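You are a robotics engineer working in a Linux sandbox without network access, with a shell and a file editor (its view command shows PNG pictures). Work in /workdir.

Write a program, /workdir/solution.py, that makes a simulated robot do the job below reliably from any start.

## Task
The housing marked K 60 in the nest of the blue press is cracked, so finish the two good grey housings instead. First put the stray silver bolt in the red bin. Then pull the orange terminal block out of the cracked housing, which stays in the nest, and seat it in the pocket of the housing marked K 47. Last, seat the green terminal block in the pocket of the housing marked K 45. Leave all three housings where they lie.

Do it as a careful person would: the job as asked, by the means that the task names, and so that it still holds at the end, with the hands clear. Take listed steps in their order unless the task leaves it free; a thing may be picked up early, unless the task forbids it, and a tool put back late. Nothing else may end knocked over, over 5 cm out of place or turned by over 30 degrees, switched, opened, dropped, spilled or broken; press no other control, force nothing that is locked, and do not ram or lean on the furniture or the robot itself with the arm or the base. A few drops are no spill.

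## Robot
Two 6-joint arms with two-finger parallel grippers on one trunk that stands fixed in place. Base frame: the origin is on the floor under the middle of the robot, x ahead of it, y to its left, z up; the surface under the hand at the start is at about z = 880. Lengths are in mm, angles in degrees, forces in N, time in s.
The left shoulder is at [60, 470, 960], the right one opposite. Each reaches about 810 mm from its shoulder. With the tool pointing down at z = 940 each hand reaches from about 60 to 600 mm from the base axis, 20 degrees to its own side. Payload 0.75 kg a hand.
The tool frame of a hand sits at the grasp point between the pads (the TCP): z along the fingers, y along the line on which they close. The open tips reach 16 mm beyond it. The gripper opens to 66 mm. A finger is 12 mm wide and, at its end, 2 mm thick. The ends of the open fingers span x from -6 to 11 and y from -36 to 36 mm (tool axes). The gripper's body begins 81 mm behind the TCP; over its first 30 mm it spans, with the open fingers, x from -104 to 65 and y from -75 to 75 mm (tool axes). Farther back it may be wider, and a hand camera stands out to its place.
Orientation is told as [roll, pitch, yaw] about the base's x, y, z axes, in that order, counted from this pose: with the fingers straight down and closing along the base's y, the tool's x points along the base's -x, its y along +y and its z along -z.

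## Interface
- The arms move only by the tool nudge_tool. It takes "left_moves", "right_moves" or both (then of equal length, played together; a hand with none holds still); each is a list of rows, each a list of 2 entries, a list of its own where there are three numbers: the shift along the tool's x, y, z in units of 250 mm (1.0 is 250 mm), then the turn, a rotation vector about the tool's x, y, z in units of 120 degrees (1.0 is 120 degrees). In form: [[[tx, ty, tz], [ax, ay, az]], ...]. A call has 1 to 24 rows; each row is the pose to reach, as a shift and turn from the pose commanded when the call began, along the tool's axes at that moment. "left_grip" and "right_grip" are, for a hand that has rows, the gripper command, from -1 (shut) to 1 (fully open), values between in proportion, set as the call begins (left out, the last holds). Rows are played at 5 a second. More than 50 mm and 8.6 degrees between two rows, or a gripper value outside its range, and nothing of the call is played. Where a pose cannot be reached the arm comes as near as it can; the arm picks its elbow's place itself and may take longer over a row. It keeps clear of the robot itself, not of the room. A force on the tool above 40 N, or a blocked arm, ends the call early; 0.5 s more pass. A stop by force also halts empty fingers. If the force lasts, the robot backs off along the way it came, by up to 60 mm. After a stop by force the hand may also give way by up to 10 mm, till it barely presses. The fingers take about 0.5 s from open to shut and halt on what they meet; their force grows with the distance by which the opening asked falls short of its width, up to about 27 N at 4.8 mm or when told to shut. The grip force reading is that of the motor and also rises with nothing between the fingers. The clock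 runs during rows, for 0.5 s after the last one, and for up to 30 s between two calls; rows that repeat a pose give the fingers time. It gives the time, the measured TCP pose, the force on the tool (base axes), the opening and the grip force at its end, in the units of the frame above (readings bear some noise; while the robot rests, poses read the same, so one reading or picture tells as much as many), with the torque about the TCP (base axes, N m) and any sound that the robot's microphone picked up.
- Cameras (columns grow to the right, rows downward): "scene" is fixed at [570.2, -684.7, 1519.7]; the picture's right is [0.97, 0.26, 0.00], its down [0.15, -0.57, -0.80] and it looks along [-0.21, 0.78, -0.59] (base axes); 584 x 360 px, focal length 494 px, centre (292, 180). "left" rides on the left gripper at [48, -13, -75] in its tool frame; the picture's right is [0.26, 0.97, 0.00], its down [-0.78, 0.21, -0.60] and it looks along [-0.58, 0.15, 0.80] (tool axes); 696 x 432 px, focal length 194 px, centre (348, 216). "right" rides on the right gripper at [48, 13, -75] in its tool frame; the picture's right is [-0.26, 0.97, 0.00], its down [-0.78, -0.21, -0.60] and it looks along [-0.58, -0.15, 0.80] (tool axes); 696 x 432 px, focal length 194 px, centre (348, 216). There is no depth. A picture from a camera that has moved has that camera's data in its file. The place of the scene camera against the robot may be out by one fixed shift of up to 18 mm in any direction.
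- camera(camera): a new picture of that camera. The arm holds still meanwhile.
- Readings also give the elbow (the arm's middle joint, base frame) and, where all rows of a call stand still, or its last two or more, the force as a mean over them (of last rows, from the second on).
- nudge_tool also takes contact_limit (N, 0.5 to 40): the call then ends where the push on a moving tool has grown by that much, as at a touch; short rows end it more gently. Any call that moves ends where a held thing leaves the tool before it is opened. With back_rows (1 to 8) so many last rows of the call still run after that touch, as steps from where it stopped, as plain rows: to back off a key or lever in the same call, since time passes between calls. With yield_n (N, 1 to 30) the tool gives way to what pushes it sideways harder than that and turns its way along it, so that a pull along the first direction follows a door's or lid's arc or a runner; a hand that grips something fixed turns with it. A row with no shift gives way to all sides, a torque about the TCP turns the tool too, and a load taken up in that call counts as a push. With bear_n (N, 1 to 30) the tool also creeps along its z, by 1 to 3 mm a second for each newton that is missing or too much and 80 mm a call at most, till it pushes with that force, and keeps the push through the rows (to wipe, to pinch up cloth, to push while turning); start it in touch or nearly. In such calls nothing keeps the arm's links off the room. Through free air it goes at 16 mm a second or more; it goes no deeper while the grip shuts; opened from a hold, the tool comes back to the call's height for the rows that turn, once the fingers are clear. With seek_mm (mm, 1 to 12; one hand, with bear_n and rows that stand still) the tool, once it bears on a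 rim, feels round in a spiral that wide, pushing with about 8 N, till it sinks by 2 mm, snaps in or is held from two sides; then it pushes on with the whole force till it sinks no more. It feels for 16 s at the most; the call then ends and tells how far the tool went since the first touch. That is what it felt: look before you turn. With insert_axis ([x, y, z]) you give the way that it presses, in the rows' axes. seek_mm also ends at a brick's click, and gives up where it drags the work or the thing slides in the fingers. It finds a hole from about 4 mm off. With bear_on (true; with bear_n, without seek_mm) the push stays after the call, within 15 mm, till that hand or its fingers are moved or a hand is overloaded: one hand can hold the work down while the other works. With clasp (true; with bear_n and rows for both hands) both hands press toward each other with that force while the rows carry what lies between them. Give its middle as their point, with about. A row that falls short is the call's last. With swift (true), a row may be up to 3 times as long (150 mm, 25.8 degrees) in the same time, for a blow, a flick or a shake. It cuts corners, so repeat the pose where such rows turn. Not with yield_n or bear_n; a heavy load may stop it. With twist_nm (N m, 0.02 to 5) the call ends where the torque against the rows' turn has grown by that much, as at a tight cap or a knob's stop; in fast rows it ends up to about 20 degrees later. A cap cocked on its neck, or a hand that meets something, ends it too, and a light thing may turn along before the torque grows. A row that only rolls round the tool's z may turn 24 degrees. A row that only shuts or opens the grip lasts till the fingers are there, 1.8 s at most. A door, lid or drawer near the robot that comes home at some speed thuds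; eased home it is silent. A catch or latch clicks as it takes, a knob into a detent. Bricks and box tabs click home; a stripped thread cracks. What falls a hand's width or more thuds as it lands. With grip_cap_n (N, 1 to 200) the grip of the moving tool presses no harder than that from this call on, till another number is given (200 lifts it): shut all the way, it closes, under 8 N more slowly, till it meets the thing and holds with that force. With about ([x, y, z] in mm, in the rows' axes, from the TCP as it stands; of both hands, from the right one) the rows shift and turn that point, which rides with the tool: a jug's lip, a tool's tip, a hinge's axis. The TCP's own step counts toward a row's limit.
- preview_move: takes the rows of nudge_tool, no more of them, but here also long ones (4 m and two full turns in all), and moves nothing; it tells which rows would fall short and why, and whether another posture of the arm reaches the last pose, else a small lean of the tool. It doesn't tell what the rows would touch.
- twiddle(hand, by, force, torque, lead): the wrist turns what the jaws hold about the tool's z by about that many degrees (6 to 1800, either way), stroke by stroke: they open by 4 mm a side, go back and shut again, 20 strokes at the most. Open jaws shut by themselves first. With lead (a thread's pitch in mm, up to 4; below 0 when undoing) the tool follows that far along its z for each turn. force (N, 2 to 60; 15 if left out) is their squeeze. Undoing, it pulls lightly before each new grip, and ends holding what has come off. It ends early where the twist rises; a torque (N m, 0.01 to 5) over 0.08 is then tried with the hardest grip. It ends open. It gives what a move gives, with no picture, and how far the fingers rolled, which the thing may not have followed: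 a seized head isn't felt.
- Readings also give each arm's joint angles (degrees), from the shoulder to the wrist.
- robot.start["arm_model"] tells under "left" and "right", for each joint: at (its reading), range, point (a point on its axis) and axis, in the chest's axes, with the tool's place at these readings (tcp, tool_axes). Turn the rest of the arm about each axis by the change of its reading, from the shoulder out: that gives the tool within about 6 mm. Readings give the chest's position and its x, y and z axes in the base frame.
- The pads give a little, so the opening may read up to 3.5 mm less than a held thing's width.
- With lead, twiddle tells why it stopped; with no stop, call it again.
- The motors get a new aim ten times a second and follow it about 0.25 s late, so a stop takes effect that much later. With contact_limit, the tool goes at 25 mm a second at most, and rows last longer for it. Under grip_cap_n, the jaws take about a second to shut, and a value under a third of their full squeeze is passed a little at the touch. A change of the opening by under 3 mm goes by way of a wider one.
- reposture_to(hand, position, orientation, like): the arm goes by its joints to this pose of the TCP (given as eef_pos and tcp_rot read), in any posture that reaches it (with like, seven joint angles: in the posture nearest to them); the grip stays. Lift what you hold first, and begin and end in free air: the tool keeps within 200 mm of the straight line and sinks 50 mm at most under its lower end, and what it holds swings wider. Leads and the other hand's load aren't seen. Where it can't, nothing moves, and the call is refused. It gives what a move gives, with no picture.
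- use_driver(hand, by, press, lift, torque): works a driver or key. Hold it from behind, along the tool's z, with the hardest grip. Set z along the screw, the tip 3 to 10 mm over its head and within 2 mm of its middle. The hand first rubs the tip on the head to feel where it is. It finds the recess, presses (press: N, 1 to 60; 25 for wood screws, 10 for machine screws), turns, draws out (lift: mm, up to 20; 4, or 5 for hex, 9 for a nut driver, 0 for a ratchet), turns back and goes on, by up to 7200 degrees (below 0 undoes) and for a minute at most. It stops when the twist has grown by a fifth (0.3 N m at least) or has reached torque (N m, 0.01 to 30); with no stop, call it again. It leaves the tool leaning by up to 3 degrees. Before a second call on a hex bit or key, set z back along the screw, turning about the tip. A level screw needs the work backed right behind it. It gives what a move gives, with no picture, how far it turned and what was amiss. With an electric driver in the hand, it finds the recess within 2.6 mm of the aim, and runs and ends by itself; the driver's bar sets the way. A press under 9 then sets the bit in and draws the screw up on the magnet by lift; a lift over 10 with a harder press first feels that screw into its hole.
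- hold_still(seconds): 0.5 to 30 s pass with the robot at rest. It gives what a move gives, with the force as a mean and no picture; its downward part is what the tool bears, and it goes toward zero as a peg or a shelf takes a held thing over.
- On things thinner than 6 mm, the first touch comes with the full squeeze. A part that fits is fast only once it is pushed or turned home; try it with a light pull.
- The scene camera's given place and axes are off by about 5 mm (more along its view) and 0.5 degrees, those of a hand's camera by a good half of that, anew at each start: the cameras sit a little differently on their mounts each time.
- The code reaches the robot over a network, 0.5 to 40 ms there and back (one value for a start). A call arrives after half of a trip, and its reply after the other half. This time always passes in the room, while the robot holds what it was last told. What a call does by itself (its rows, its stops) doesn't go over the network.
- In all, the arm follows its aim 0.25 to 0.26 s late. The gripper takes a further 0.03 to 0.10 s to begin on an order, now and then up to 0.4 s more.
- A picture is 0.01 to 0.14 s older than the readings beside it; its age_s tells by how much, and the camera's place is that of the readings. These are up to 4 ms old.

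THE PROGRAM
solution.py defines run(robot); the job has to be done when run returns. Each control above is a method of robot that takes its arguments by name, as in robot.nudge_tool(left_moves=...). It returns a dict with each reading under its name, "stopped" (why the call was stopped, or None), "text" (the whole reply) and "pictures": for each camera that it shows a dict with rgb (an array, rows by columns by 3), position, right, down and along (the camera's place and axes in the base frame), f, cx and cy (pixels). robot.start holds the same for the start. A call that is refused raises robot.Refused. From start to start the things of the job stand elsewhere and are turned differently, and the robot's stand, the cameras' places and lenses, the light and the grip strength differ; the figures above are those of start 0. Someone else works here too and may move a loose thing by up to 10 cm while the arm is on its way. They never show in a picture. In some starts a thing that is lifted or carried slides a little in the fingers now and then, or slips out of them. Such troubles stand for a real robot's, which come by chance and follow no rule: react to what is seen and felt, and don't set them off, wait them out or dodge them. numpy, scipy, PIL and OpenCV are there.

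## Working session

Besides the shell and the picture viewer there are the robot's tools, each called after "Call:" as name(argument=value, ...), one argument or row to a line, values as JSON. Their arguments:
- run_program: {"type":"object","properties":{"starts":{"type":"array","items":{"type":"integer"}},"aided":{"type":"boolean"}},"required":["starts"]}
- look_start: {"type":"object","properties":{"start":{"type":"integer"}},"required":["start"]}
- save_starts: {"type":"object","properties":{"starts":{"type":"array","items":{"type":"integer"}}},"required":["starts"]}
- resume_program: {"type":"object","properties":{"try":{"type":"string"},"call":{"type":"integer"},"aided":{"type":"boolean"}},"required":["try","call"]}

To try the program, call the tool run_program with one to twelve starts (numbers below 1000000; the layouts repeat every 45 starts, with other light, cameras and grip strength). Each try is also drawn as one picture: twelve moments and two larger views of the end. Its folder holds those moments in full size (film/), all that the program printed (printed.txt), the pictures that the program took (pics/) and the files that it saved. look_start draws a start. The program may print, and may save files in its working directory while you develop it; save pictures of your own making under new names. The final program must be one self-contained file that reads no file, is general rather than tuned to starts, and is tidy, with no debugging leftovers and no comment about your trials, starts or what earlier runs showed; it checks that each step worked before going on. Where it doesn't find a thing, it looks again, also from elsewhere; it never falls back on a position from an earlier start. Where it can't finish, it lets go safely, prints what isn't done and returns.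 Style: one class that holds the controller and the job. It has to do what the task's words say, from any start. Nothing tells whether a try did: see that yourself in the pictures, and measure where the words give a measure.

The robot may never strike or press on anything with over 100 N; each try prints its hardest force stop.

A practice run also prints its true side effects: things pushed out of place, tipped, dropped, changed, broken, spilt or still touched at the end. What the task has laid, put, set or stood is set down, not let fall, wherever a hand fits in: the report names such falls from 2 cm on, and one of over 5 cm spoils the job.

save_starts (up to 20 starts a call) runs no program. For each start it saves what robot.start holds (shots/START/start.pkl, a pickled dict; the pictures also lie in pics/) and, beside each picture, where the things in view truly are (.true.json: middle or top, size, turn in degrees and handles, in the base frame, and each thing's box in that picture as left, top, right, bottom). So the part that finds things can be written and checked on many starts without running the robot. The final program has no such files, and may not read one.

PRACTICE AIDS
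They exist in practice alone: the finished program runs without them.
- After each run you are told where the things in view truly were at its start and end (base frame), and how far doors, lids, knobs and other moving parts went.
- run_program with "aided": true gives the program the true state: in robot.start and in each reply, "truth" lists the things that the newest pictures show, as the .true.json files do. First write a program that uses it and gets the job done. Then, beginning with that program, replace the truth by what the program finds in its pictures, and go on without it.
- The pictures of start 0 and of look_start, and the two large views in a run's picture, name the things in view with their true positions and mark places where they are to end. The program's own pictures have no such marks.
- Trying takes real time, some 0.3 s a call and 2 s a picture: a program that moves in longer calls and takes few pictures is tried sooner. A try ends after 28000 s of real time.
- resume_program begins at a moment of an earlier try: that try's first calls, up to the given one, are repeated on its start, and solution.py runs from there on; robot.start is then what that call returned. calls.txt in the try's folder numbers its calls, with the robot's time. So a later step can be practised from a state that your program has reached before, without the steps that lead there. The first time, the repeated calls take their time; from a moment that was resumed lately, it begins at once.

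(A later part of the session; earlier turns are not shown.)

Call:
run_program(
  starts=[91,92,93,94,95,96,97,99,100,101,105,108],
  aided=true,
)

```text
start 91: the program ran to its end; ended at 230 s after 174 calls; force stops 0; side effects: none; picture: runs/027_start91/film.png
truly, at the start (base frame, mm): bolt middle [424.0, -260.0, 899.0], turned -118.0 degrees; red reject bin middle [331.0, -65.0, 920.0], turned 131.0 degrees; terminal block middle [658.0, -128.0, 931.0], turned -90.0 degrees; K 47 pocket top [418.0, -309.0, 888.0], turned -90.0 degrees; terminal block middle [642.0, 45.0, 893.0], turned -56.0 degrees; K 45 pocket top [486.0, 170.0, 888.0], turned 10.0 degrees; switch housing middle [430.0, -331.0, 892.0], turned -90.0 degrees; switch housing middle [506.0, 186.0, 892.0], turned 10.0 degrees; press lever middle [679.0, -132.0, 1196.0], turned to -0.0 degrees (shut 0.0, open 70.0); press ram middle [684.0, -177.0, 1074.0], slid to -0.0 (shut -1.0, open 52.0); cracked housing middle [670.0, -150.0, 922.0], turned -90.0 degrees
truly, at the end (base frame, mm): bolt middle [334.0, -71.0, 892.0], turned -77.0 degrees; red reject bin middle [331.0, -65.0, 920.0], turned 131.0 degrees; terminal block middle [420.0, -310.0, 901.0], turned -89.0 degrees; K 47 pocket top [421.0, -311.0, 888.0], turned -89.0 degrees; terminal block middle [487.0, 171.0, 901.0], turned 10.0 degrees; K 45 pocket top [487.0, 171.0, 888.0], turned 10.0 degrees; switch housing middle [433.0, -333.0, 892.0], turned -89.0 degrees; test fixture clamp middle [638.0, -613.0, 1064.0], turned to 0.0 degrees (shut 90.0, open 0.0); switch housing middle [506.0, 186.0, 892.0], turned 10.0 degrees; test fixture tilting table middle [693.0, -587.0, 1010.0], turned to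 0.0 degrees (shut 0.0, open 65.0)
truly, parts that move: press lever turns from 0 (shut) to 70 (open) degrees: -0 at the start, -0 to -0 on the way, -0 at the end; press ram slides from -1 (shut) to 52 (open) mm: -0 at the start, -0 to -0 on the way, -0 at the end; test fixture clamp turns from 90 (shut) to 0 (open) degrees: 0 at the start, 0 to 0 on the way, 0 at the end; test fixture tilting table turns from 0 (shut) to 65 (open) degrees: 0 at the start, 0 to 0 on the way, 0 at the end; marking die slides from 0 (shut) to 11 (open) mm: -0 at the start, -0 to -0 on the way, -0 at the end
The job is done.

start 92: the program ran to its end; ended at 287 s after 233 calls; force stops 0; side effects: none; picture: runs/027_start92/film.png
truly, at the start (base frame, mm): bolt middle [424.0, -160.0, 899.0], turned -118.0 degrees; red reject bin middle [430.0, -11.0, 920.0], turned -84.0 degrees; terminal block middle [658.0, -28.0, 931.0], turned -90.0 degrees; K 47 pocket top [418.0, -209.0, 888.0], turned -90.0 degrees; terminal block middle [652.0, 161.0, 893.0], turned -23.0 degrees; K 45 pocket top [453.0, 299.0, 888.0], turned -169.0 degrees; switch housing middle [430.0, -231.0, 892.0], turned -90.0 degrees; switch housing middle [434.0, 283.0, 892.0], turned -169.0 degrees; press lever middle [679.0, -32.0, 1196.0], turned to -0.0 degrees (shut 0.0, open 70.0); press ram middle [684.0, -77.0, 1074.0], slid to -0.0 (shut -1.0, open 52.0)
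truly, at the end (base frame, mm): bolt middle [426.0, -32.0, 892.0], turned -111.0 degrees; red reject bin middle [432.0, -14.0, 920.0], turned -87.0 degrees; terminal block middle [421.0, -207.0, 901.0], turned -90.0 degrees; K 47 pocket top [420.0, -208.0, 888.0], turned -90.0 degrees; terminal block middle [455.0, 299.0, 901.0], turned -170.0 degrees; K 45 pocket top [455.0, 299.0, 888.0], turned -169.0 degrees; switch housing middle [436.0, 283.0, 892.0], turned -169.0 degrees; test fixture clamp middle [638.0, -513.0, 1064.0], turned to 0.0 degrees (shut 90.0, open 0.0); switch housing middle [432.0, -230.0, 892.0], turned -90.0 degrees; test fixture tilting table middle [693.0, -487.0, 1010.0], turned to 0.0 degrees (shut 0.0, open 65.0)
truly, parts that move: press lever turns from 0 (shut) to 70 (open) degrees: -0 at the start, -0 to -0 on the way, -0 at the end; press ram slides from -1 (shut) to 52 (open) mm: -0 at the start, -0 to -0 on the way, -0 at the end; test fixture tilting table turns from 0 (shut) to 65 (open) degrees: 0 at the start, 0 to 0 on the way, 0 at the end; marking die slides from 0 (shut) to 11 (open) mm: -0 at the start, -0 to -0 on the way, -0 at the end; test fixture clamp spindle slides from 0 (shut) to 8 (open) mm: 0 at the start, 0 to 0 on the way, 0 at the end; test fixture clamp turns from 90 (shut) to 0 (open) degrees: 0 at the start, 0 to 0 on the way, 0 at the end
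The job is done.

start 93: the program ran to its end; ended at 257 s after 188 calls; force stops 0; side effects: none; picture: runs/027_start93/film.png
truly, at the start (base frame, mm): bolt middle [424.0, -160.0, 899.0], turned -118.0 degrees; red reject bin middle [341.0, -28.0, 920.0], turned 90.0 degrees; terminal block middle [658.0, -28.0, 931.0], turned -90.0 degrees; K 47 pocket top [418.0, -209.0, 888.0], turned -90.0 degrees; terminal block middle [566.0, 210.0, 893.0], turned -87.0 degrees; K 45 pocket top [378.0, 200.0, 888.0], turned 131.0 degrees; switch housing middle [354.0, 209.0, 892.0], turned 131.0 degrees; switch housing middle [430.0, -231.0, 892.0], turned -90.0 degrees; press lever middle [679.0, -32.0, 1196.0], turned to -0.0 degrees (shut 0.0, open 70.0); press ram middle [684.0, -77.0, 1074.0], slid to -0.0 (shut -1.0, open 52.0); marking die middle [684.0, -77.0, 987.0], slid to -0.0 (shut 0.0, open 11.0)
truly, at the end (base frame, mm): bolt middle [337.0, -60.0, 892.0], turned -117.0 degrees; red reject bin middle [341.0, -30.0, 920.0], turned 90.0 degrees; terminal block middle [419.0, -208.0, 901.0], turned -90.0 degrees; K 47 pocket top [418.0, -209.0, 888.0], turned -90.0 degrees; terminal block middle [378.0, 200.0, 901.0], turned 131.0 degrees; K 45 pocket top [377.0, 201.0, 888.0], turned 131.0 degrees; test fixture clamp middle [638.0, -513.0, 1064.0], turned to 0.0 degrees (shut 90.0, open 0.0); test fixture clamp spindle middle [638.0, -498.0, 1044.0], slid to 0.0 (shut 0.0, open 8.0); switch housing middle [354.0, 209.0, 892.0], turned 131.0 degrees; switch housing middle [430.0, -231.0, 892.0], turned -90.0 degrees; test fixture tilting table middle [693.0, -487.0, 1010.0], turned to 0.0 degrees (shut 0.0, open 65.0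)
truly, parts that move: press lever turns from 0 (shut) to 70 (open) degrees: -0 at the start, -0 to -0 on the way, -0 at the end; press ram slides from -1 (shut) to 52 (open) mm: -0 at the start, -0 to -0 on the way, -0 at the end; marking die slides from 0 (shut) to 11 (open) mm: -0 at the start, -0 to -0 on the way, -0 at the end; test fixture clamp turns from 90 (shut) to 0 (open) degrees: 0 at the start, 0 to 0 on the way, 0 at the end; test fixture tilting table turns from 0 (shut) to 65 (open) degrees: 0 at the start, 0 to 0 on the way, 0 at the end; test fixture clamp spindle slides from 0 (shut) to 8 (open) mm: 0 at the start, 0 to 0 on the way, 0 at the end
The job is done.

start 94: the program ran to its end; ended at 256 s after 185 calls; force stops 0; side effects: none; picture: runs/027_start94/film.png
truly, at the start (base frame, mm): bolt middle [424.0, -160.0, 899.0], turned -118.0 degrees; red reject bin middle [450.0, 2.0, 920.0], turned 90.0 degrees; terminal block middle [658.0, -28.0, 931.0], turned -90.0 degrees; K 47 pocket top [418.0, -209.0, 888.0], turned -90.0 degrees; terminal block middle [588.0, 98.0, 893.0], turned -173.0 degrees; K 45 pocket top [282.0, 237.0, 888.0], turned -63.0 degrees; switch housing middle [303.0, 223.0, 892.0], turned -63.0 degrees; switch housing middle [430.0, -231.0, 892.0], turned -90.0 degrees; press lever middle [679.0, -32.0, 1196.0], turned to -0.0 degrees (shut 0.0, open 70.0); press ram middle [684.0, -77.0, 1074.0], slid to -0.0 (shut -1.0, open 52.0)
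truly, at the end (base frame, mm): bolt middle [445.0, -11.0, 892.0], turned -117.0 degrees; red reject bin middle [450.0, 0.0, 920.0], turned 89.0 degrees; terminal block middle [420.0, -208.0, 901.0], turned -90.0 degrees; K 47 pocket top [419.0, -209.0, 888.0], turned -90.0 degrees; terminal block middle [284.0, 237.0, 901.0], turned -64.0 degrees; K 45 pocket top [283.0, 237.0, 888.0], turned -63.0 degrees; test fixture clamp middle [638.0, -513.0, 1064.0], turned to 0.0 degrees (shut 90.0, open 0.0); test fixture clamp spindle middle [638.0, -498.0, 1044.0], slid to 0.0 (shut 0.0, open 8.0); switch housing middle [304.0, 223.0, 892.0], turned -63.0 degrees; switch housing middle [431.0, -231.0, 892.0], turned -90.0 degrees; test fixture tilting table middle [693.0, -487.0, 1010.0], turned to 0.0 degrees (shut 0.0, open 65.0)
truly, parts that move: press lever turns from 0 (shut) to 70 (open) degrees: -0 at the start, -0 to -0 on the way, -0 at the end; press ram slides from -1 (shut) to 52 (open) mm: -0 at the start, -0 to -0 on the way, -0 at the end; test fixture clamp turns from 90 (shut) to 0 (open) degrees: 0 at the start, 0 to 0 on the way, 0 at the end; test fixture tilting table turns from 0 (shut) to 65 (open) degrees: 0 at the start, 0 to 0 on the way, 0 at the end; marking die slides from 0 (shut) to 11 (open) mm: -0 at the start, -0 to -0 on the way, -0 at the end; test fixture clamp spindle slides from 0 (shut) to 8 (open) mm: 0 at the start, 0 to 0 on the way, 0 at the end
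The job is done.

start 95: the program ran to its end; ended at 191 s after 136 calls; force stops 0; side effects: none; picture: runs/027_start95/film.png
truly, at the start (base frame, mm): bolt middle [424.0, -260.0, 899.0], turned -118.0 degrees; red reject bin middle [288.0, -84.0, 920.0], turned 90.0 degrees; terminal block middle [658.0, -128.0, 931.0], turned -90.0 degrees; K 47 pocket top [418.0, -309.0, 888.0], turned -90.0 degrees; terminal block middle [532.0, 0.0, 893.0], turned -26.0 degrees; K 45 pocket top [348.0, 114.0, 888.0], turned -174.0 degrees; switch housing middle [430.0, -331.0, 892.0], turned -90.0 degrees; press ram middle [684.0, -177.0, 1074.0], slid to -0.0 (shut -1.0, open 52.0); press lever middle [679.0, -132.0, 1196.0], turned to -0.0 degrees (shut 0.0, open 70.0); switch housing middle [327.0, 100.0, 892.0], turned -174.0 degrees
truly, at the end (base frame, mm): bolt middle [284.0, -93.0, 892.0], turned -117.0 degrees; red reject bin middle [288.0, -84.0, 920.0], turned 90.0 degrees; terminal block middle [422.0, -307.0, 901.0], turned -89.0 degrees; K 47 pocket top [421.0, -307.0, 888.0], turned -90.0 degrees; terminal block middle [348.0, 114.0, 901.0], turned -173.0 degrees; K 45 pocket top [347.0, 114.0, 888.0], turned -174.0 degrees; switch housing middle [433.0, -329.0, 892.0], turned -90.0 degrees; test fixture clamp middle [638.0, -613.0, 1064.0], turned to 0.0 degrees (shut 90.0, open 0.0); test fixture tilting table middle [693.0, -587.0, 1010.0], turned to 0.0 degrees (shut 0.0, open 65.0); switch housing middle [327.0, 100.0, 892.0], turned -174.0 degrees
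truly, parts that move: press ram slides from -1 (shut) to 52 (open) mm: -0 at the start, -0 to -0 on the way, -0 at the end; press lever turns from 0 (shut) to 70 (open) degrees: -0 at the start, -0 to -0 on the way, -0 at the end; test fixture clamp turns from 90 (shut) to 0 (open) degrees: 0 at the start, 0 to 0 on the way, 0 at the end; test fixture tilting table turns from 0 (shut) to 65 (open) degrees: 0 at the start, 0 to 0 on the way, 0 at the end; marking die slides from 0 (shut) to 11 (open) mm: -0 at the start, -0 to -0 on the way, -0 at the end
The job is done.

start 96: the program ran to its end; ended at 328 s after 246 calls; force stops 0; side effects: none; picture: runs/027_start96/film.png
truly, at the start (base frame, mm): bolt middle [402.0, -167.0, 889.0], turned -155.0 degrees; red reject bin middle [397.0, -45.0, 920.0], turned 81.0 degrees; terminal block middle [658.0, -28.0, 931.0], turned -90.0 degrees; K 47 pocket top [418.0, -209.0, 888.0], turned -90.0 degrees; terminal block middle [635.0, 207.0, 893.0], turned -159.0 degrees; K 45 pocket top [519.0, 144.0, 888.0], turned 85.0 degrees; switch housing middle [430.0, -231.0, 892.0], turned -90.0 degrees; switch housing middle [509.0, 167.0, 892.0], turned 85.0 degrees; press lever middle [679.0, -32.0, 1196.0], turned to -0.0 degrees (shut 0.0, open 70.0); press ram middle [684.0, -77.0, 1074.0], slid to -0.0 (shut -1.0, open 52.0)
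truly, at the end (base frame, mm): bolt middle [384.0, -52.0, 893.0], turned -128.0 degrees; red reject bin middle [394.0, -47.0, 920.0], turned 82.0 degrees; terminal block middle [417.0, -209.0, 901.0], turned -89.0 degrees; K 47 pocket top [418.0, -209.0, 888.0], turned -90.0 degrees; terminal block middle [523.0, 141.0, 901.0], turned 87.0 degrees; K 45 pocket top [524.0, 141.0, 888.0], turned 85.0 degrees; test fixture clamp middle [638.0, -513.0, 1064.0], turned to 0.0 degrees (shut 90.0, open 0.0); test fixture clamp spindle middle [638.0, -498.0, 1044.0], slid to 0.0 (shut 0.0, open 8.0); switch housing middle [430.0, -231.0, 892.0], turned -90.0 degrees; test fixture tilting table middle [693.0, -487.0, 1010.0], turned to 0.0 degrees (shut 0.0, open 65.0); switch housing middle [513.0, 164.0, 892.0], turned 85.0 degrees
truly, parts that move: press lever turns from 0 (shut) to 70 (open) degrees: -0 at the start, -0 to -0 on the way, -0 at the end; press ram slides from -1 (shut) to 52 (open) mm: -0 at the start, -0 to -0 on the way, -0 at the end; test fixture tilting table turns from 0 (shut) to 65 (open) degrees: 0 at the start, 0 to 0 on the way, 0 at the end; marking die slides from 0 (shut) to 11 (open) mm: -0 at the start, -0 to -0 on the way, -0 at the end; test fixture clamp turns from 90 (shut) to 0 (open) degrees: 0 at the start, 0 to 0 on the way, 0 at the end; test fixture clamp spindle slides from 0 (shut) to 8 (open) mm: 0 at the start, 0 to 0 on the way, 0 at the end
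Setback: bolt: no settled plan for a grip
The job is done.

start 97: the program ran to its end; ended at 202 s after 152 calls; force stops 0; side effects: none; picture: runs/027_start97/film.png
truly, at the start (base frame, mm): bolt middle [424.0, -210.0, 899.0], turned -118.0 degrees; red reject bin middle [382.0, -51.0, 920.0], turned 17.0 degrees; terminal block middle [658.0, -78.0, 931.0], turned -90.0 degrees; K 47 pocket top [418.0, -259.0, 888.0], turned -90.0 degrees; terminal block middle [532.0, 263.0, 893.0], turned -34.0 degrees; K 45 pocket top [423.0, 143.0, 888.0], turned 45.0 degrees; switch housing middle [430.0, 167.0, 892.0], turned 45.0 degrees; switch housing middle [430.0, -281.0, 892.0], turned -90.0 degrees; press lever middle [679.0, -82.0, 1196.0], turned to -0.0 degrees (shut 0.0, open 70.0); press ram middle [684.0, -127.0, 1074.0], slid to -0.0 (shut -1.0, open 52.0); marking die middle [684.0, -127.0, 987.0], slid to -0.0 (shut 0.0, open 11.0)
truly, at the end (base frame, mm): bolt middle [380.0, -64.0, 892.0], turned -97.0 degrees; red reject bin middle [382.0, -51.0, 920.0], turned 17.0 degrees; terminal block middle [420.0, -258.0, 901.0], turned -90.0 degrees; K 47 pocket top [420.0, -258.0, 888.0], turned -90.0 degrees; terminal block middle [421.0, 143.0, 901.0], turned 44.0 degrees; K 45 pocket top [422.0, 144.0, 888.0], turned 45.0 degrees; switch housing middle [432.0, -280.0, 892.0], turned -90.0 degrees; test fixture clamp middle [638.0, -563.0, 1064.0], turned to 0.0 degrees (shut 90.0, open 0.0); switch housing middle [429.0, 168.0, 892.0], turned 45.0 degrees; test fixture tilting table middle [693.0, -537.0, 1010.0], turned to 0.0 degrees (shut 0.0, open 65.0)
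truly, parts that move: press lever turns from 0 (shut) to 70 (open) degrees: -0 at the start, -0 to -0 on the way, -0 at the end; press ram slides from -1 (shut) to 52 (open) mm: -0 at the start, -0 to -0 on the way, -0 at the end; marking die slides from 0 (shut) to 11 (open) mm: -0 at the start, -0 to -0 on the way, -0 at the end; test fixture tilting table turns from 0 (shut) to 65 (open) degrees: 0 at the start, 0 to 0 on the way, 0 at the end; test fixture clamp turns from 90 (shut) to 0 (open) degrees: 0 at the start, 0 to 0 on the way, 0 at the end
The job is done.

start 99: the program ran to its end; ended at 219 s after 148 calls; force stops 0; side effects: none; picture: runs/027_start99/film.png
truly, at the start (base frame, mm): bolt middle [424.0, -60.0, 899.0], turned -118.0 degrees; red reject bin middle [326.0, 73.0, 920.0], turned 154.0 degrees; terminal block middle [658.0, 72.0, 931.0], turned -90.0 degrees; K 47 pocket top [418.0, -109.0, 888.0], turned -90.0 degrees; terminal block middle [590.0, 278.0, 893.0], turned -107.0 degrees; K 45 pocket top [409.0, 246.0, 888.0], turned 90.0 degrees; switch housing middle [397.0, 268.0, 892.0], turned 90.0 degrees; switch housing middle [430.0, -131.0, 892.0], turned -90.0 degrees; press lever middle [679.0, 68.0, 1196.0], turned to -0.0 degrees (shut 0.0, open 70.0); press ram middle [684.0, 23.0, 1074.0], slid to -0.0 (shut -1.0, open 52.0)
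truly, at the end (base frame, mm): bolt middle [345.0, 79.0, 893.0], turned -142.0 degrees; red reject bin middle [326.0, 73.0, 920.0], turned 154.0 degrees; terminal block middle [419.0, -108.0, 901.0], turned -90.0 degrees; K 47 pocket top [419.0, -109.0, 888.0], turned -90.0 degrees; terminal block middle [409.0, 246.0, 901.0], turned 90.0 degrees; K 45 pocket top [409.0, 246.0, 888.0], turned 90.0 degrees; switch housing middle [397.0, 268.0, 892.0], turned 90.0 degrees; test fixture clamp middle [638.0, -413.0, 1064.0], turned to 0.0 degrees (shut 90.0, open 0.0); test fixture tilting table middle [693.0, -387.0, 1010.0], turned to 0.0 degrees (shut 0.0, open 65.0); switch housing middle [431.0, -131.0, 892.0], turned -90.0 degrees
truly, parts that move: press lever turns from 0 (shut) to 70 (open) degrees: -0 at the start, -0 to -0 on the way, -0 at the end; press ram slides from -1 (shut) to 52 (open) mm: -0 at the start, -0 to -0 on the way, -0 at the end; test fixture clamp turns from 90 (shut) to 0 (open) degrees: 0 at the start, 0 to 0 on the way, 0 at the end; test fixture tilting table turns from 0 (shut) to 65 (open) degrees: 0 at the start, 0 to 0 on the way, 0 at the end; marking die slides from 0 (shut) to 11 (open) mm: -0 at the start, -0 to -0 on the way, -0 at the end; test fixture clamp spindle slides from 0 (shut) to 8 (open) mm: 0 at the start, 0 to 0 on the way, 0 at the end
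The job is done.

start 100: the program ran to its end; ended at 282 s after 192 calls; force stops 0; side effects: none; picture: runs/027_start100/film.png
truly, at the start (base frame, mm): bolt middle [424.0, -160.0, 899.0], turned -118.0 degrees; red reject bin middle [306.0, -37.0, 920.0], turned -168.0 degrees; terminal block middle [658.0, -28.0, 931.0], turned -90.0 degrees; K 47 pocket top [418.0, -209.0, 888.0], turned -90.0 degrees; terminal block middle [622.0, 104.0, 893.0], turned -96.0 degrees; K 45 pocket top [380.0, 237.0, 888.0], turned 48.0 degrees; switch housing middle [430.0, -231.0, 892.0], turned -90.0 degrees; switch housing middle [386.0, 261.0, 892.0], turned 48.0 degrees; press lever middle [679.0, -32.0, 1196.0], turned to -0.0 degrees (shut 0.0, open 70.0); press ram middle [684.0, -77.0, 1074.0], slid to -0.0 (shut -1.0, open 52.0)
truly, at the end (base frame, mm): bolt middle [308.0, -33.0, 892.0], turned -105.0 degrees; red reject bin middle [306.0, -37.0, 920.0], turned -168.0 degrees; terminal block middle [413.0, -210.0, 901.0], turned -89.0 degrees; K 47 pocket top [414.0, -210.0, 888.0], turned -90.0 degrees; terminal block middle [380.0, 237.0, 901.0], turned 47.0 degrees; K 45 pocket top [380.0, 236.0, 888.0], turned 48.0 degrees; switch housing middle [386.0, 261.0, 892.0], turned 48.0 degrees; test fixture clamp middle [638.0, -513.0, 1064.0], turned to 0.0 degrees (shut 90.0, open 0.0); test fixture clamp spindle middle [638.0, -498.0, 1044.0], slid to 0.0 (shut 0.0, open 8.0); switch housing middle [426.0, -232.0, 892.0], turned -90.0 degrees; test fixture tilting table middle [693.0, -487.0, 1010.0], turned to 0.0 degrees (shut 0.0, open 65.0)
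truly, parts that move: press lever turns from 0 (shut) to 70 (open) degrees: -0 at the start, -0 to -0 on the way, -0 at the end; press ram slides from -1 (shut) to 52 (open) mm: -0 at the start, -0 to -0 on the way, -0 at the end; test fixture tilting table turns from 0 (shut) to 65 (open) degrees: 0 at the start, 0 to 0 on the way, 0 at the end; marking die slides from 0 (shut) to 11 (open) mm: -0 at the start, -0 to -0 on the way, -0 at the end; test fixture clamp spindle slides from 0 (shut) to 8 (open) mm: 0 at the start, 0 to 0 on the way, 0 at the end; test fixture clamp turns from 90 (shut) to 0 (open) degrees: 0 at the start, 0 to 0 on the way, 0 at the end
Setback: orange: slipped out of the fingers
The job is done.

start 101: the program ran to its end; ended at 225 s after 160 calls; force stops 0; side effects: none; picture: runs/027_start101/film.png
truly, at the start (base frame, mm): bolt middle [424.0, -60.0, 899.0], turned -118.0 degrees; red reject bin middle [395.0, 98.0, 920.0], turned -82.0 degrees; terminal block middle [658.0, 72.0, 931.0], turned -90.0 degrees; K 47 pocket top [418.0, -109.0, 888.0], turned -90.0 degrees; terminal block middle [595.0, 161.0, 893.0], turned -37.0 degrees; K 45 pocket top [541.0, 356.0, 888.0], turned 116.0 degrees; test fixture clamp middle [638.0, -413.0, 1064.0], turned to 0.0 degrees (shut 90.0, open 0.0); switch housing middle [520.0, 370.0, 892.0], turned 116.0 degrees; press lever middle [679.0, 68.0, 1196.0], turned to -0.0 degrees (shut 0.0, open 70.0); test fixture tilting table middle [693.0, -387.0, 1010.0], turned to 0.0 degrees (shut 0.0, open 65.0)
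truly, at the end (base frame, mm): bolt middle [398.0, 104.0, 890.0], turned -118.0 degrees; red reject bin middle [395.0, 98.0, 920.0], turned -82.0 degrees; terminal block middle [418.0, -110.0, 901.0], turned -90.0 degrees; K 47 pocket top [419.0, -109.0, 888.0], turned -90.0 degrees; terminal block middle [545.0, 355.0, 901.0], turned 116.0 degrees; K 45 pocket top [545.0, 356.0, 888.0], turned 117.0 degrees; switch housing middle [525.0, 371.0, 892.0], turned 117.0 degrees; test fixture clamp middle [638.0, -413.0, 1064.0], turned to 0.0 degrees (shut 90.0, open 0.0); test fixture tilting table middle [693.0, -387.0, 1010.0], turned to 0.0 degrees (shut 0.0, open 65.0); switch housing middle [430.0, -131.0, 892.0], turned -90.0 degrees
truly, parts that move: test fixture clamp turns from 90 (shut) to 0 (open) degrees: 0 at the start, 0 to 0 on the way, 0 at the end; press lever turns from 0 (shut) to 70 (open) degrees: -0 at the start, -0 to -0 on the way, -0 at the end; test fixture tilting table turns from 0 (shut) to 65 (open) degrees: 0 at the start, 0 to 0 on the way, 0 at the end; press ram slides from -1 (shut) to 52 (open) mm: -0 at the start, -0 to -0 on the way, -0 at the end; marking die slides from 0 (shut) to 11 (open) mm: -0 at the start, -0 to -0 on the way, -0 at the end
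The job is done.

start 105: the program ran to its end; ended at 286 s after 208 calls; force stops 0; side effects: none; picture: runs/027_start105/film.png
truly, at the start (base frame, mm): bolt middle [424.0, -260.0, 899.0], turned -118.0 degrees; red reject bin middle [407.0, -115.0, 920.0], turned 30.0 degrees; terminal block middle [658.0, -128.0, 931.0], turned -90.0 degrees; K 47 pocket top [418.0, -309.0, 888.0], turned -90.0 degrees; terminal block middle [574.0, -37.0, 893.0], turned 24.0 degrees; K 45 pocket top [468.0, 165.0, 888.0], turned -20.0 degrees; switch housing middle [430.0, -331.0, 892.0], turned -90.0 degrees; press lever middle [679.0, -132.0, 1196.0], turned to -0.0 degrees (shut 0.0, open 70.0); press ram middle [684.0, -177.0, 1074.0], slid to -0.0 (shut -1.0, open 52.0); cracked housing middle [670.0, -150.0, 922.0], turned -90.0 degrees; switch housing middle [493.0, 169.0, 892.0], turned -20.0 degrees
truly, at the end (base frame, mm): bolt middle [445.0, -83.0, 892.0], turned -90.0 degrees; red reject bin middle [447.0, -70.0, 920.0], turned 31.0 degrees; terminal block middle [415.0, -311.0, 901.0], turned -88.0 degrees; K 47 pocket top [416.0, -312.0, 888.0], turned -88.0 degrees; terminal block middle [470.0, 164.0, 901.0], turned -20.0 degrees; K 45 pocket top [469.0, 164.0, 888.0], turned -20.0 degrees; switch housing middle [429.0, -333.0, 892.0], turned -88.0 degrees; test fixture clamp spindle middle [638.0, -598.0, 1044.0], slid to 0.0 (shut 0.0, open 8.0); test fixture clamp middle [638.0, -613.0, 1064.0], turned to 0.0 degrees (shut 90.0, open 0.0); test fixture tilting table middle [693.0, -587.0, 1010.0], turned to 0.0 degrees (shut 0.0, open 65.0); switch housing middle [494.0, 168.0, 892.0], turned -20.0 degrees
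truly, parts that move: press lever turns from 0 (shut) to 70 (open) degrees: -0 at the start, -0 to -0 on the way, -0 at the end; press ram slides from -1 (shut) to 52 (open) mm: -0 at the start, -0 to -0 on the way, -0 at the end; test fixture clamp turns from 90 (shut) to 0 (open) degrees: 0 at the start, 0 to 0 on the way, 0 at the end; test fixture tilting table turns from 0 (shut) to 65 (open) degrees: 0 at the start, 0 to 0 on the way, 0 at the end; marking die slides from 0 (shut) to 11 (open) mm: -0 at the start, -0 to -0 on the way, -0 at the end; test fixture clamp spindle slides from 0 (shut) to 8 (open) mm: 0 at the start, 0 to 0 on the way, 0 at the end
Setback: bin: not where it was
The job is done.

start 108: the program ran to its end; ended at 322 s after 215 calls; force stops 0; side effects: none; picture: runs/027_start108/film.png
truly, at the start (base frame, mm): bolt middle [424.0, -160.0, 899.0], turned -118.0 degrees; red reject bin middle [436.0, 79.0, 920.0], turned 18.0 degrees; terminal block middle [658.0, -28.0, 931.0], turned -90.0 degrees; K 47 pocket top [418.0, -209.0, 888.0], turned -90.0 degrees; terminal block middle [624.0, 118.0, 893.0], turned 61.0 degrees; K 45 pocket top [386.0, 303.0, 888.0], turned -145.0 degrees; switch housing middle [375.0, 281.0, 892.0], turned -145.0 degrees; switch housing middle [430.0, -231.0, 892.0], turned -90.0 degrees; press lever middle [679.0, -32.0, 1196.0], turned to -0.0 degrees (shut 0.0, open 70.0); press ram middle [684.0, -77.0, 1074.0], slid to -0.0 (shut -1.0, open 52.0); marking die middle [684.0, -77.0, 987.0], slid to -0.0 (shut 0.0, open 11.0)
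truly, at the end (base frame, mm): bolt middle [433.0, 49.0, 893.0], turned -150.0 degrees; red reject bin middle [434.0, 78.0, 920.0], turned 18.0 degrees; terminal block middle [420.0, -210.0, 901.0], turned -90.0 degrees; K 47 pocket top [420.0, -210.0, 888.0], turned -90.0 degrees; terminal block middle [387.0, 303.0, 901.0], turned -145.0 degrees; K 45 pocket top [386.0, 304.0, 888.0], turned -145.0 degrees; switch housing middle [375.0, 281.0, 892.0], turned -145.0 degrees; test fixture clamp middle [638.0, -513.0, 1064.0], turned to 0.0 degrees (shut 90.0, open 0.0); switch housing middle [431.0, -232.0, 892.0], turned -90.0 degrees; test fixture tilting table middle [693.0, -487.0, 1010.0], turned to 0.0 degrees (shut 0.0, open 65.0)
truly, parts that move: press lever turns from 0 (shut) to 70 (open) degrees: -0 at the start, -0 to -0 on the way, -0 at the end; press ram slides from -1 (shut) to 52 (open) mm: -0 at the start, -0 to -0 on the way, -0 at the end; marking die slides from 0 (shut) to 11 (open) mm: -0 at the start, -0 to -0 on the way, -0 at the end; test fixture clamp turns from 90 (shut) to 0 (open) degrees: 0 at the start, 0 to 0 on the way, 0 at the end; test fixture tilting table turns from 0 (shut) to 65 (open) degrees: 0 at the start, 0 to 0 on the way, 0 at the end; test fixture clamp spindle slides from 0 (shut) to 8 (open) mm: 0 at the start, 0 to 0 on the way, 0 at the end
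Setback: bolt: slipped out of the fingers
The job is done.
```

```bash
cd /workdir; dev/sm 027_start105 | head -24; echo; dev/tr 027_start96 14 50 "see_housing" | cut -c1-130| head -50
```

```text
 1 TRUE bolt [ 424 -260 899 -118 64]
 1 TRUE terminal block [574 -37 893 24 0]
 1 TRUE switch housing [493 169 892 -20 0]
 16 > pick bolt (bolt) t=36
 16 > slide_bin [ 0. 45. 0.] t=36
 16 > pick bin () t=36
 18 TRUE red reject bin [447 -71 920 30 0]
 18 XX pick bin: not where it was
 25 > pick bolt (bolt) t=56
 47 TRUE bolt [444 -83 892 -90 60]
 47 > pull_orange t=89
 50 > pick orange (orange,K 60) t=94
 50 > slide_bin [-77.9 45. 0. ] t=94
 50 > pick bin () t=94
 68 TRUE bolt [367 -41 892 -91 60]
 68 TRUE red reject bin [369 -28 920 30 0]
 88 > insert K 47 t=134
111 TRUE terminal block [ 415 -311 901 -88 0]
111 > slide_bin [ 71.7 -42.4 0. ] t=158
111 > pick bin () t=158
129 TRUE bolt [438 -84 892 -91 60]
129 TRUE red reject bin [440 -71 920 30 0]
132 > pick green (green) t=186
132 > slide_bin [-56.3 -32.5 0. ] t=186

 14 travel <405 -206 1011.0 y135 t180> err [-0.2 -1.8 1.6] q [37 26 69 -2 82 82]
 17 travel <401 -202 1011.0 y-45 t180> err [-1.1 0.1 -0.9] q [ 38 26 69 -2 82 -97]
 18 find_bolt -> ([ 384.9 -162.6 888.6 23.7 1. ],0.89)
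 18 > pick bolt (bolt) t=43
 18 ranked_grasps ('bolt',) {hand=right pose=<-20 0 11.6 y180 t151> opening=20.00 cost=10.45}
 18 ranked_grasps ('bolt', 'bin') {hand=right pose=<-25 0 8.7 y-0 t151> opening=20.00 cost=7.13}
 18 > slide_bin [ 0. 25. 0.] t=43
 18 > pick bin () t=43
 18 ranked_grasps () {hand=right pose=<-3 -93 76.0 y-0 t180> opening=40.00 cost=-0.39}
 19 travel <362 -130 1036.0 y-6 t180> err [-0.7 0.9 1. ] q [ 48 31 57 -2 89 -125]
 20 ranked_grasps () {hand=right pose=<-3 -93 76.0 y-0 t180> opening=40.00 cost=-0.68}
 22 move <366 -128 1006.0 y-5 t180> 15 err [ 1.1 -2.2 1.1] q [ 48 31 62 -2 83 -127]
 24 move <365 -129 981.0 y-5 t180> 15 err [ 1.1 -0.5 0.7] q [ 48 32 66 -2 79 -127]
 26 move <365 -132 966.0 y-6 t180> 15 err [-0.1 0.6 -0.2] q [ 48 32 69 -2 75 -126]
 28 move <367 -132 956.0 y-6 t180> 5 err [-0.2 -0.2 -1.2] q [ 48 33 70 -2 74 -126]
 31 move <367 -107 957.2 y-6 t180> 8 err [ 0.1 -1. -2. ] q [ 50 36 64 -2 77 -125]
 31 > release 30 t=58
 34 TRUE red reject bin [398 -21 920 81 0]
 34 ranked_grasps ('bolt',) {hand=right pose=<-25 0 8.7 y-0 t151> opening=20.00 cost=6.94}
 34 ranked_grasps ('bolt', 'bin') {hand=right pose=<-25 0 8.7 y-0 t151> opening=20.00 cost=6.94}
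 35 travel <341 -182 976.9 y24 t150> err [-2.2 -0.9 0.6] q [ 53 6 106 -22 39 -140]
 36 see_bolt True <387 -163 888.7 y27 t2> [0.79 242 90]
 36 ranked_grasps ('bolt',) {hand=right pose=<-12 3 11.4 y180 t168> opening=20.00 cost=11.40}
 36 ranked_grasps ('bolt', 'bin') {hand=right pose=<22 3 10.1 y177 t159> opening=20.00 cost=7.09}
 38 travel <370 -158 979.7 y-153 t168> err [ 1.9 0.7 -0.5] q [ 50 32 67 -13 82 23]
 39 see_bolt True <385 -162 888.8 y31 t2> [0.77 204 93]
 39 ranked_grasps ('bolt',) {hand=right pose=<-12 3 11.3 y180 t168> opening=20.00 cost=9.47}
 39 ranked_grasps ('bolt', 'bin') {hand=right pose=<18 3 10.5 y180 t168> opening=20.00 cost=4.39}
 39 > slide_bin [-86.9 23.3 0. ] t=74
 39 > pick bin () t=74
 39 ranked_grasps () {hand=right pose=<3 -93 76.0 y180 t180> opening=40.00 cost=-0.39}
 40 travel <370 -106 1036.0 y172 t180> err [0.7 0.4 0.2] q [50 36 49 -2 92 56]
 41 ranked_grasps () {hand=right pose=<3 -93 76.0 y180 t180> opening=40.00 cost=-0.70}
 43 move <370 -108 1006.0 y172 t180> 15 err [0.8 0.6 0.5] q [49 35 56 -2 85 56]
 45 move <370 -107 981.0 y172 t180> 15 err [-0.4 0.9 0.1] q [50 36 60 -2 81 56]
 47 move <371 -107 966.0 y172 t180> 15 err [-0.1 -1.1 0.5] q [49 36 62 -2 79 55]
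 49 move <371 -107 956.0 y172 t180> 5 err [-0.6 1. -0.2] q [50 37 63 -2 77 56]
```

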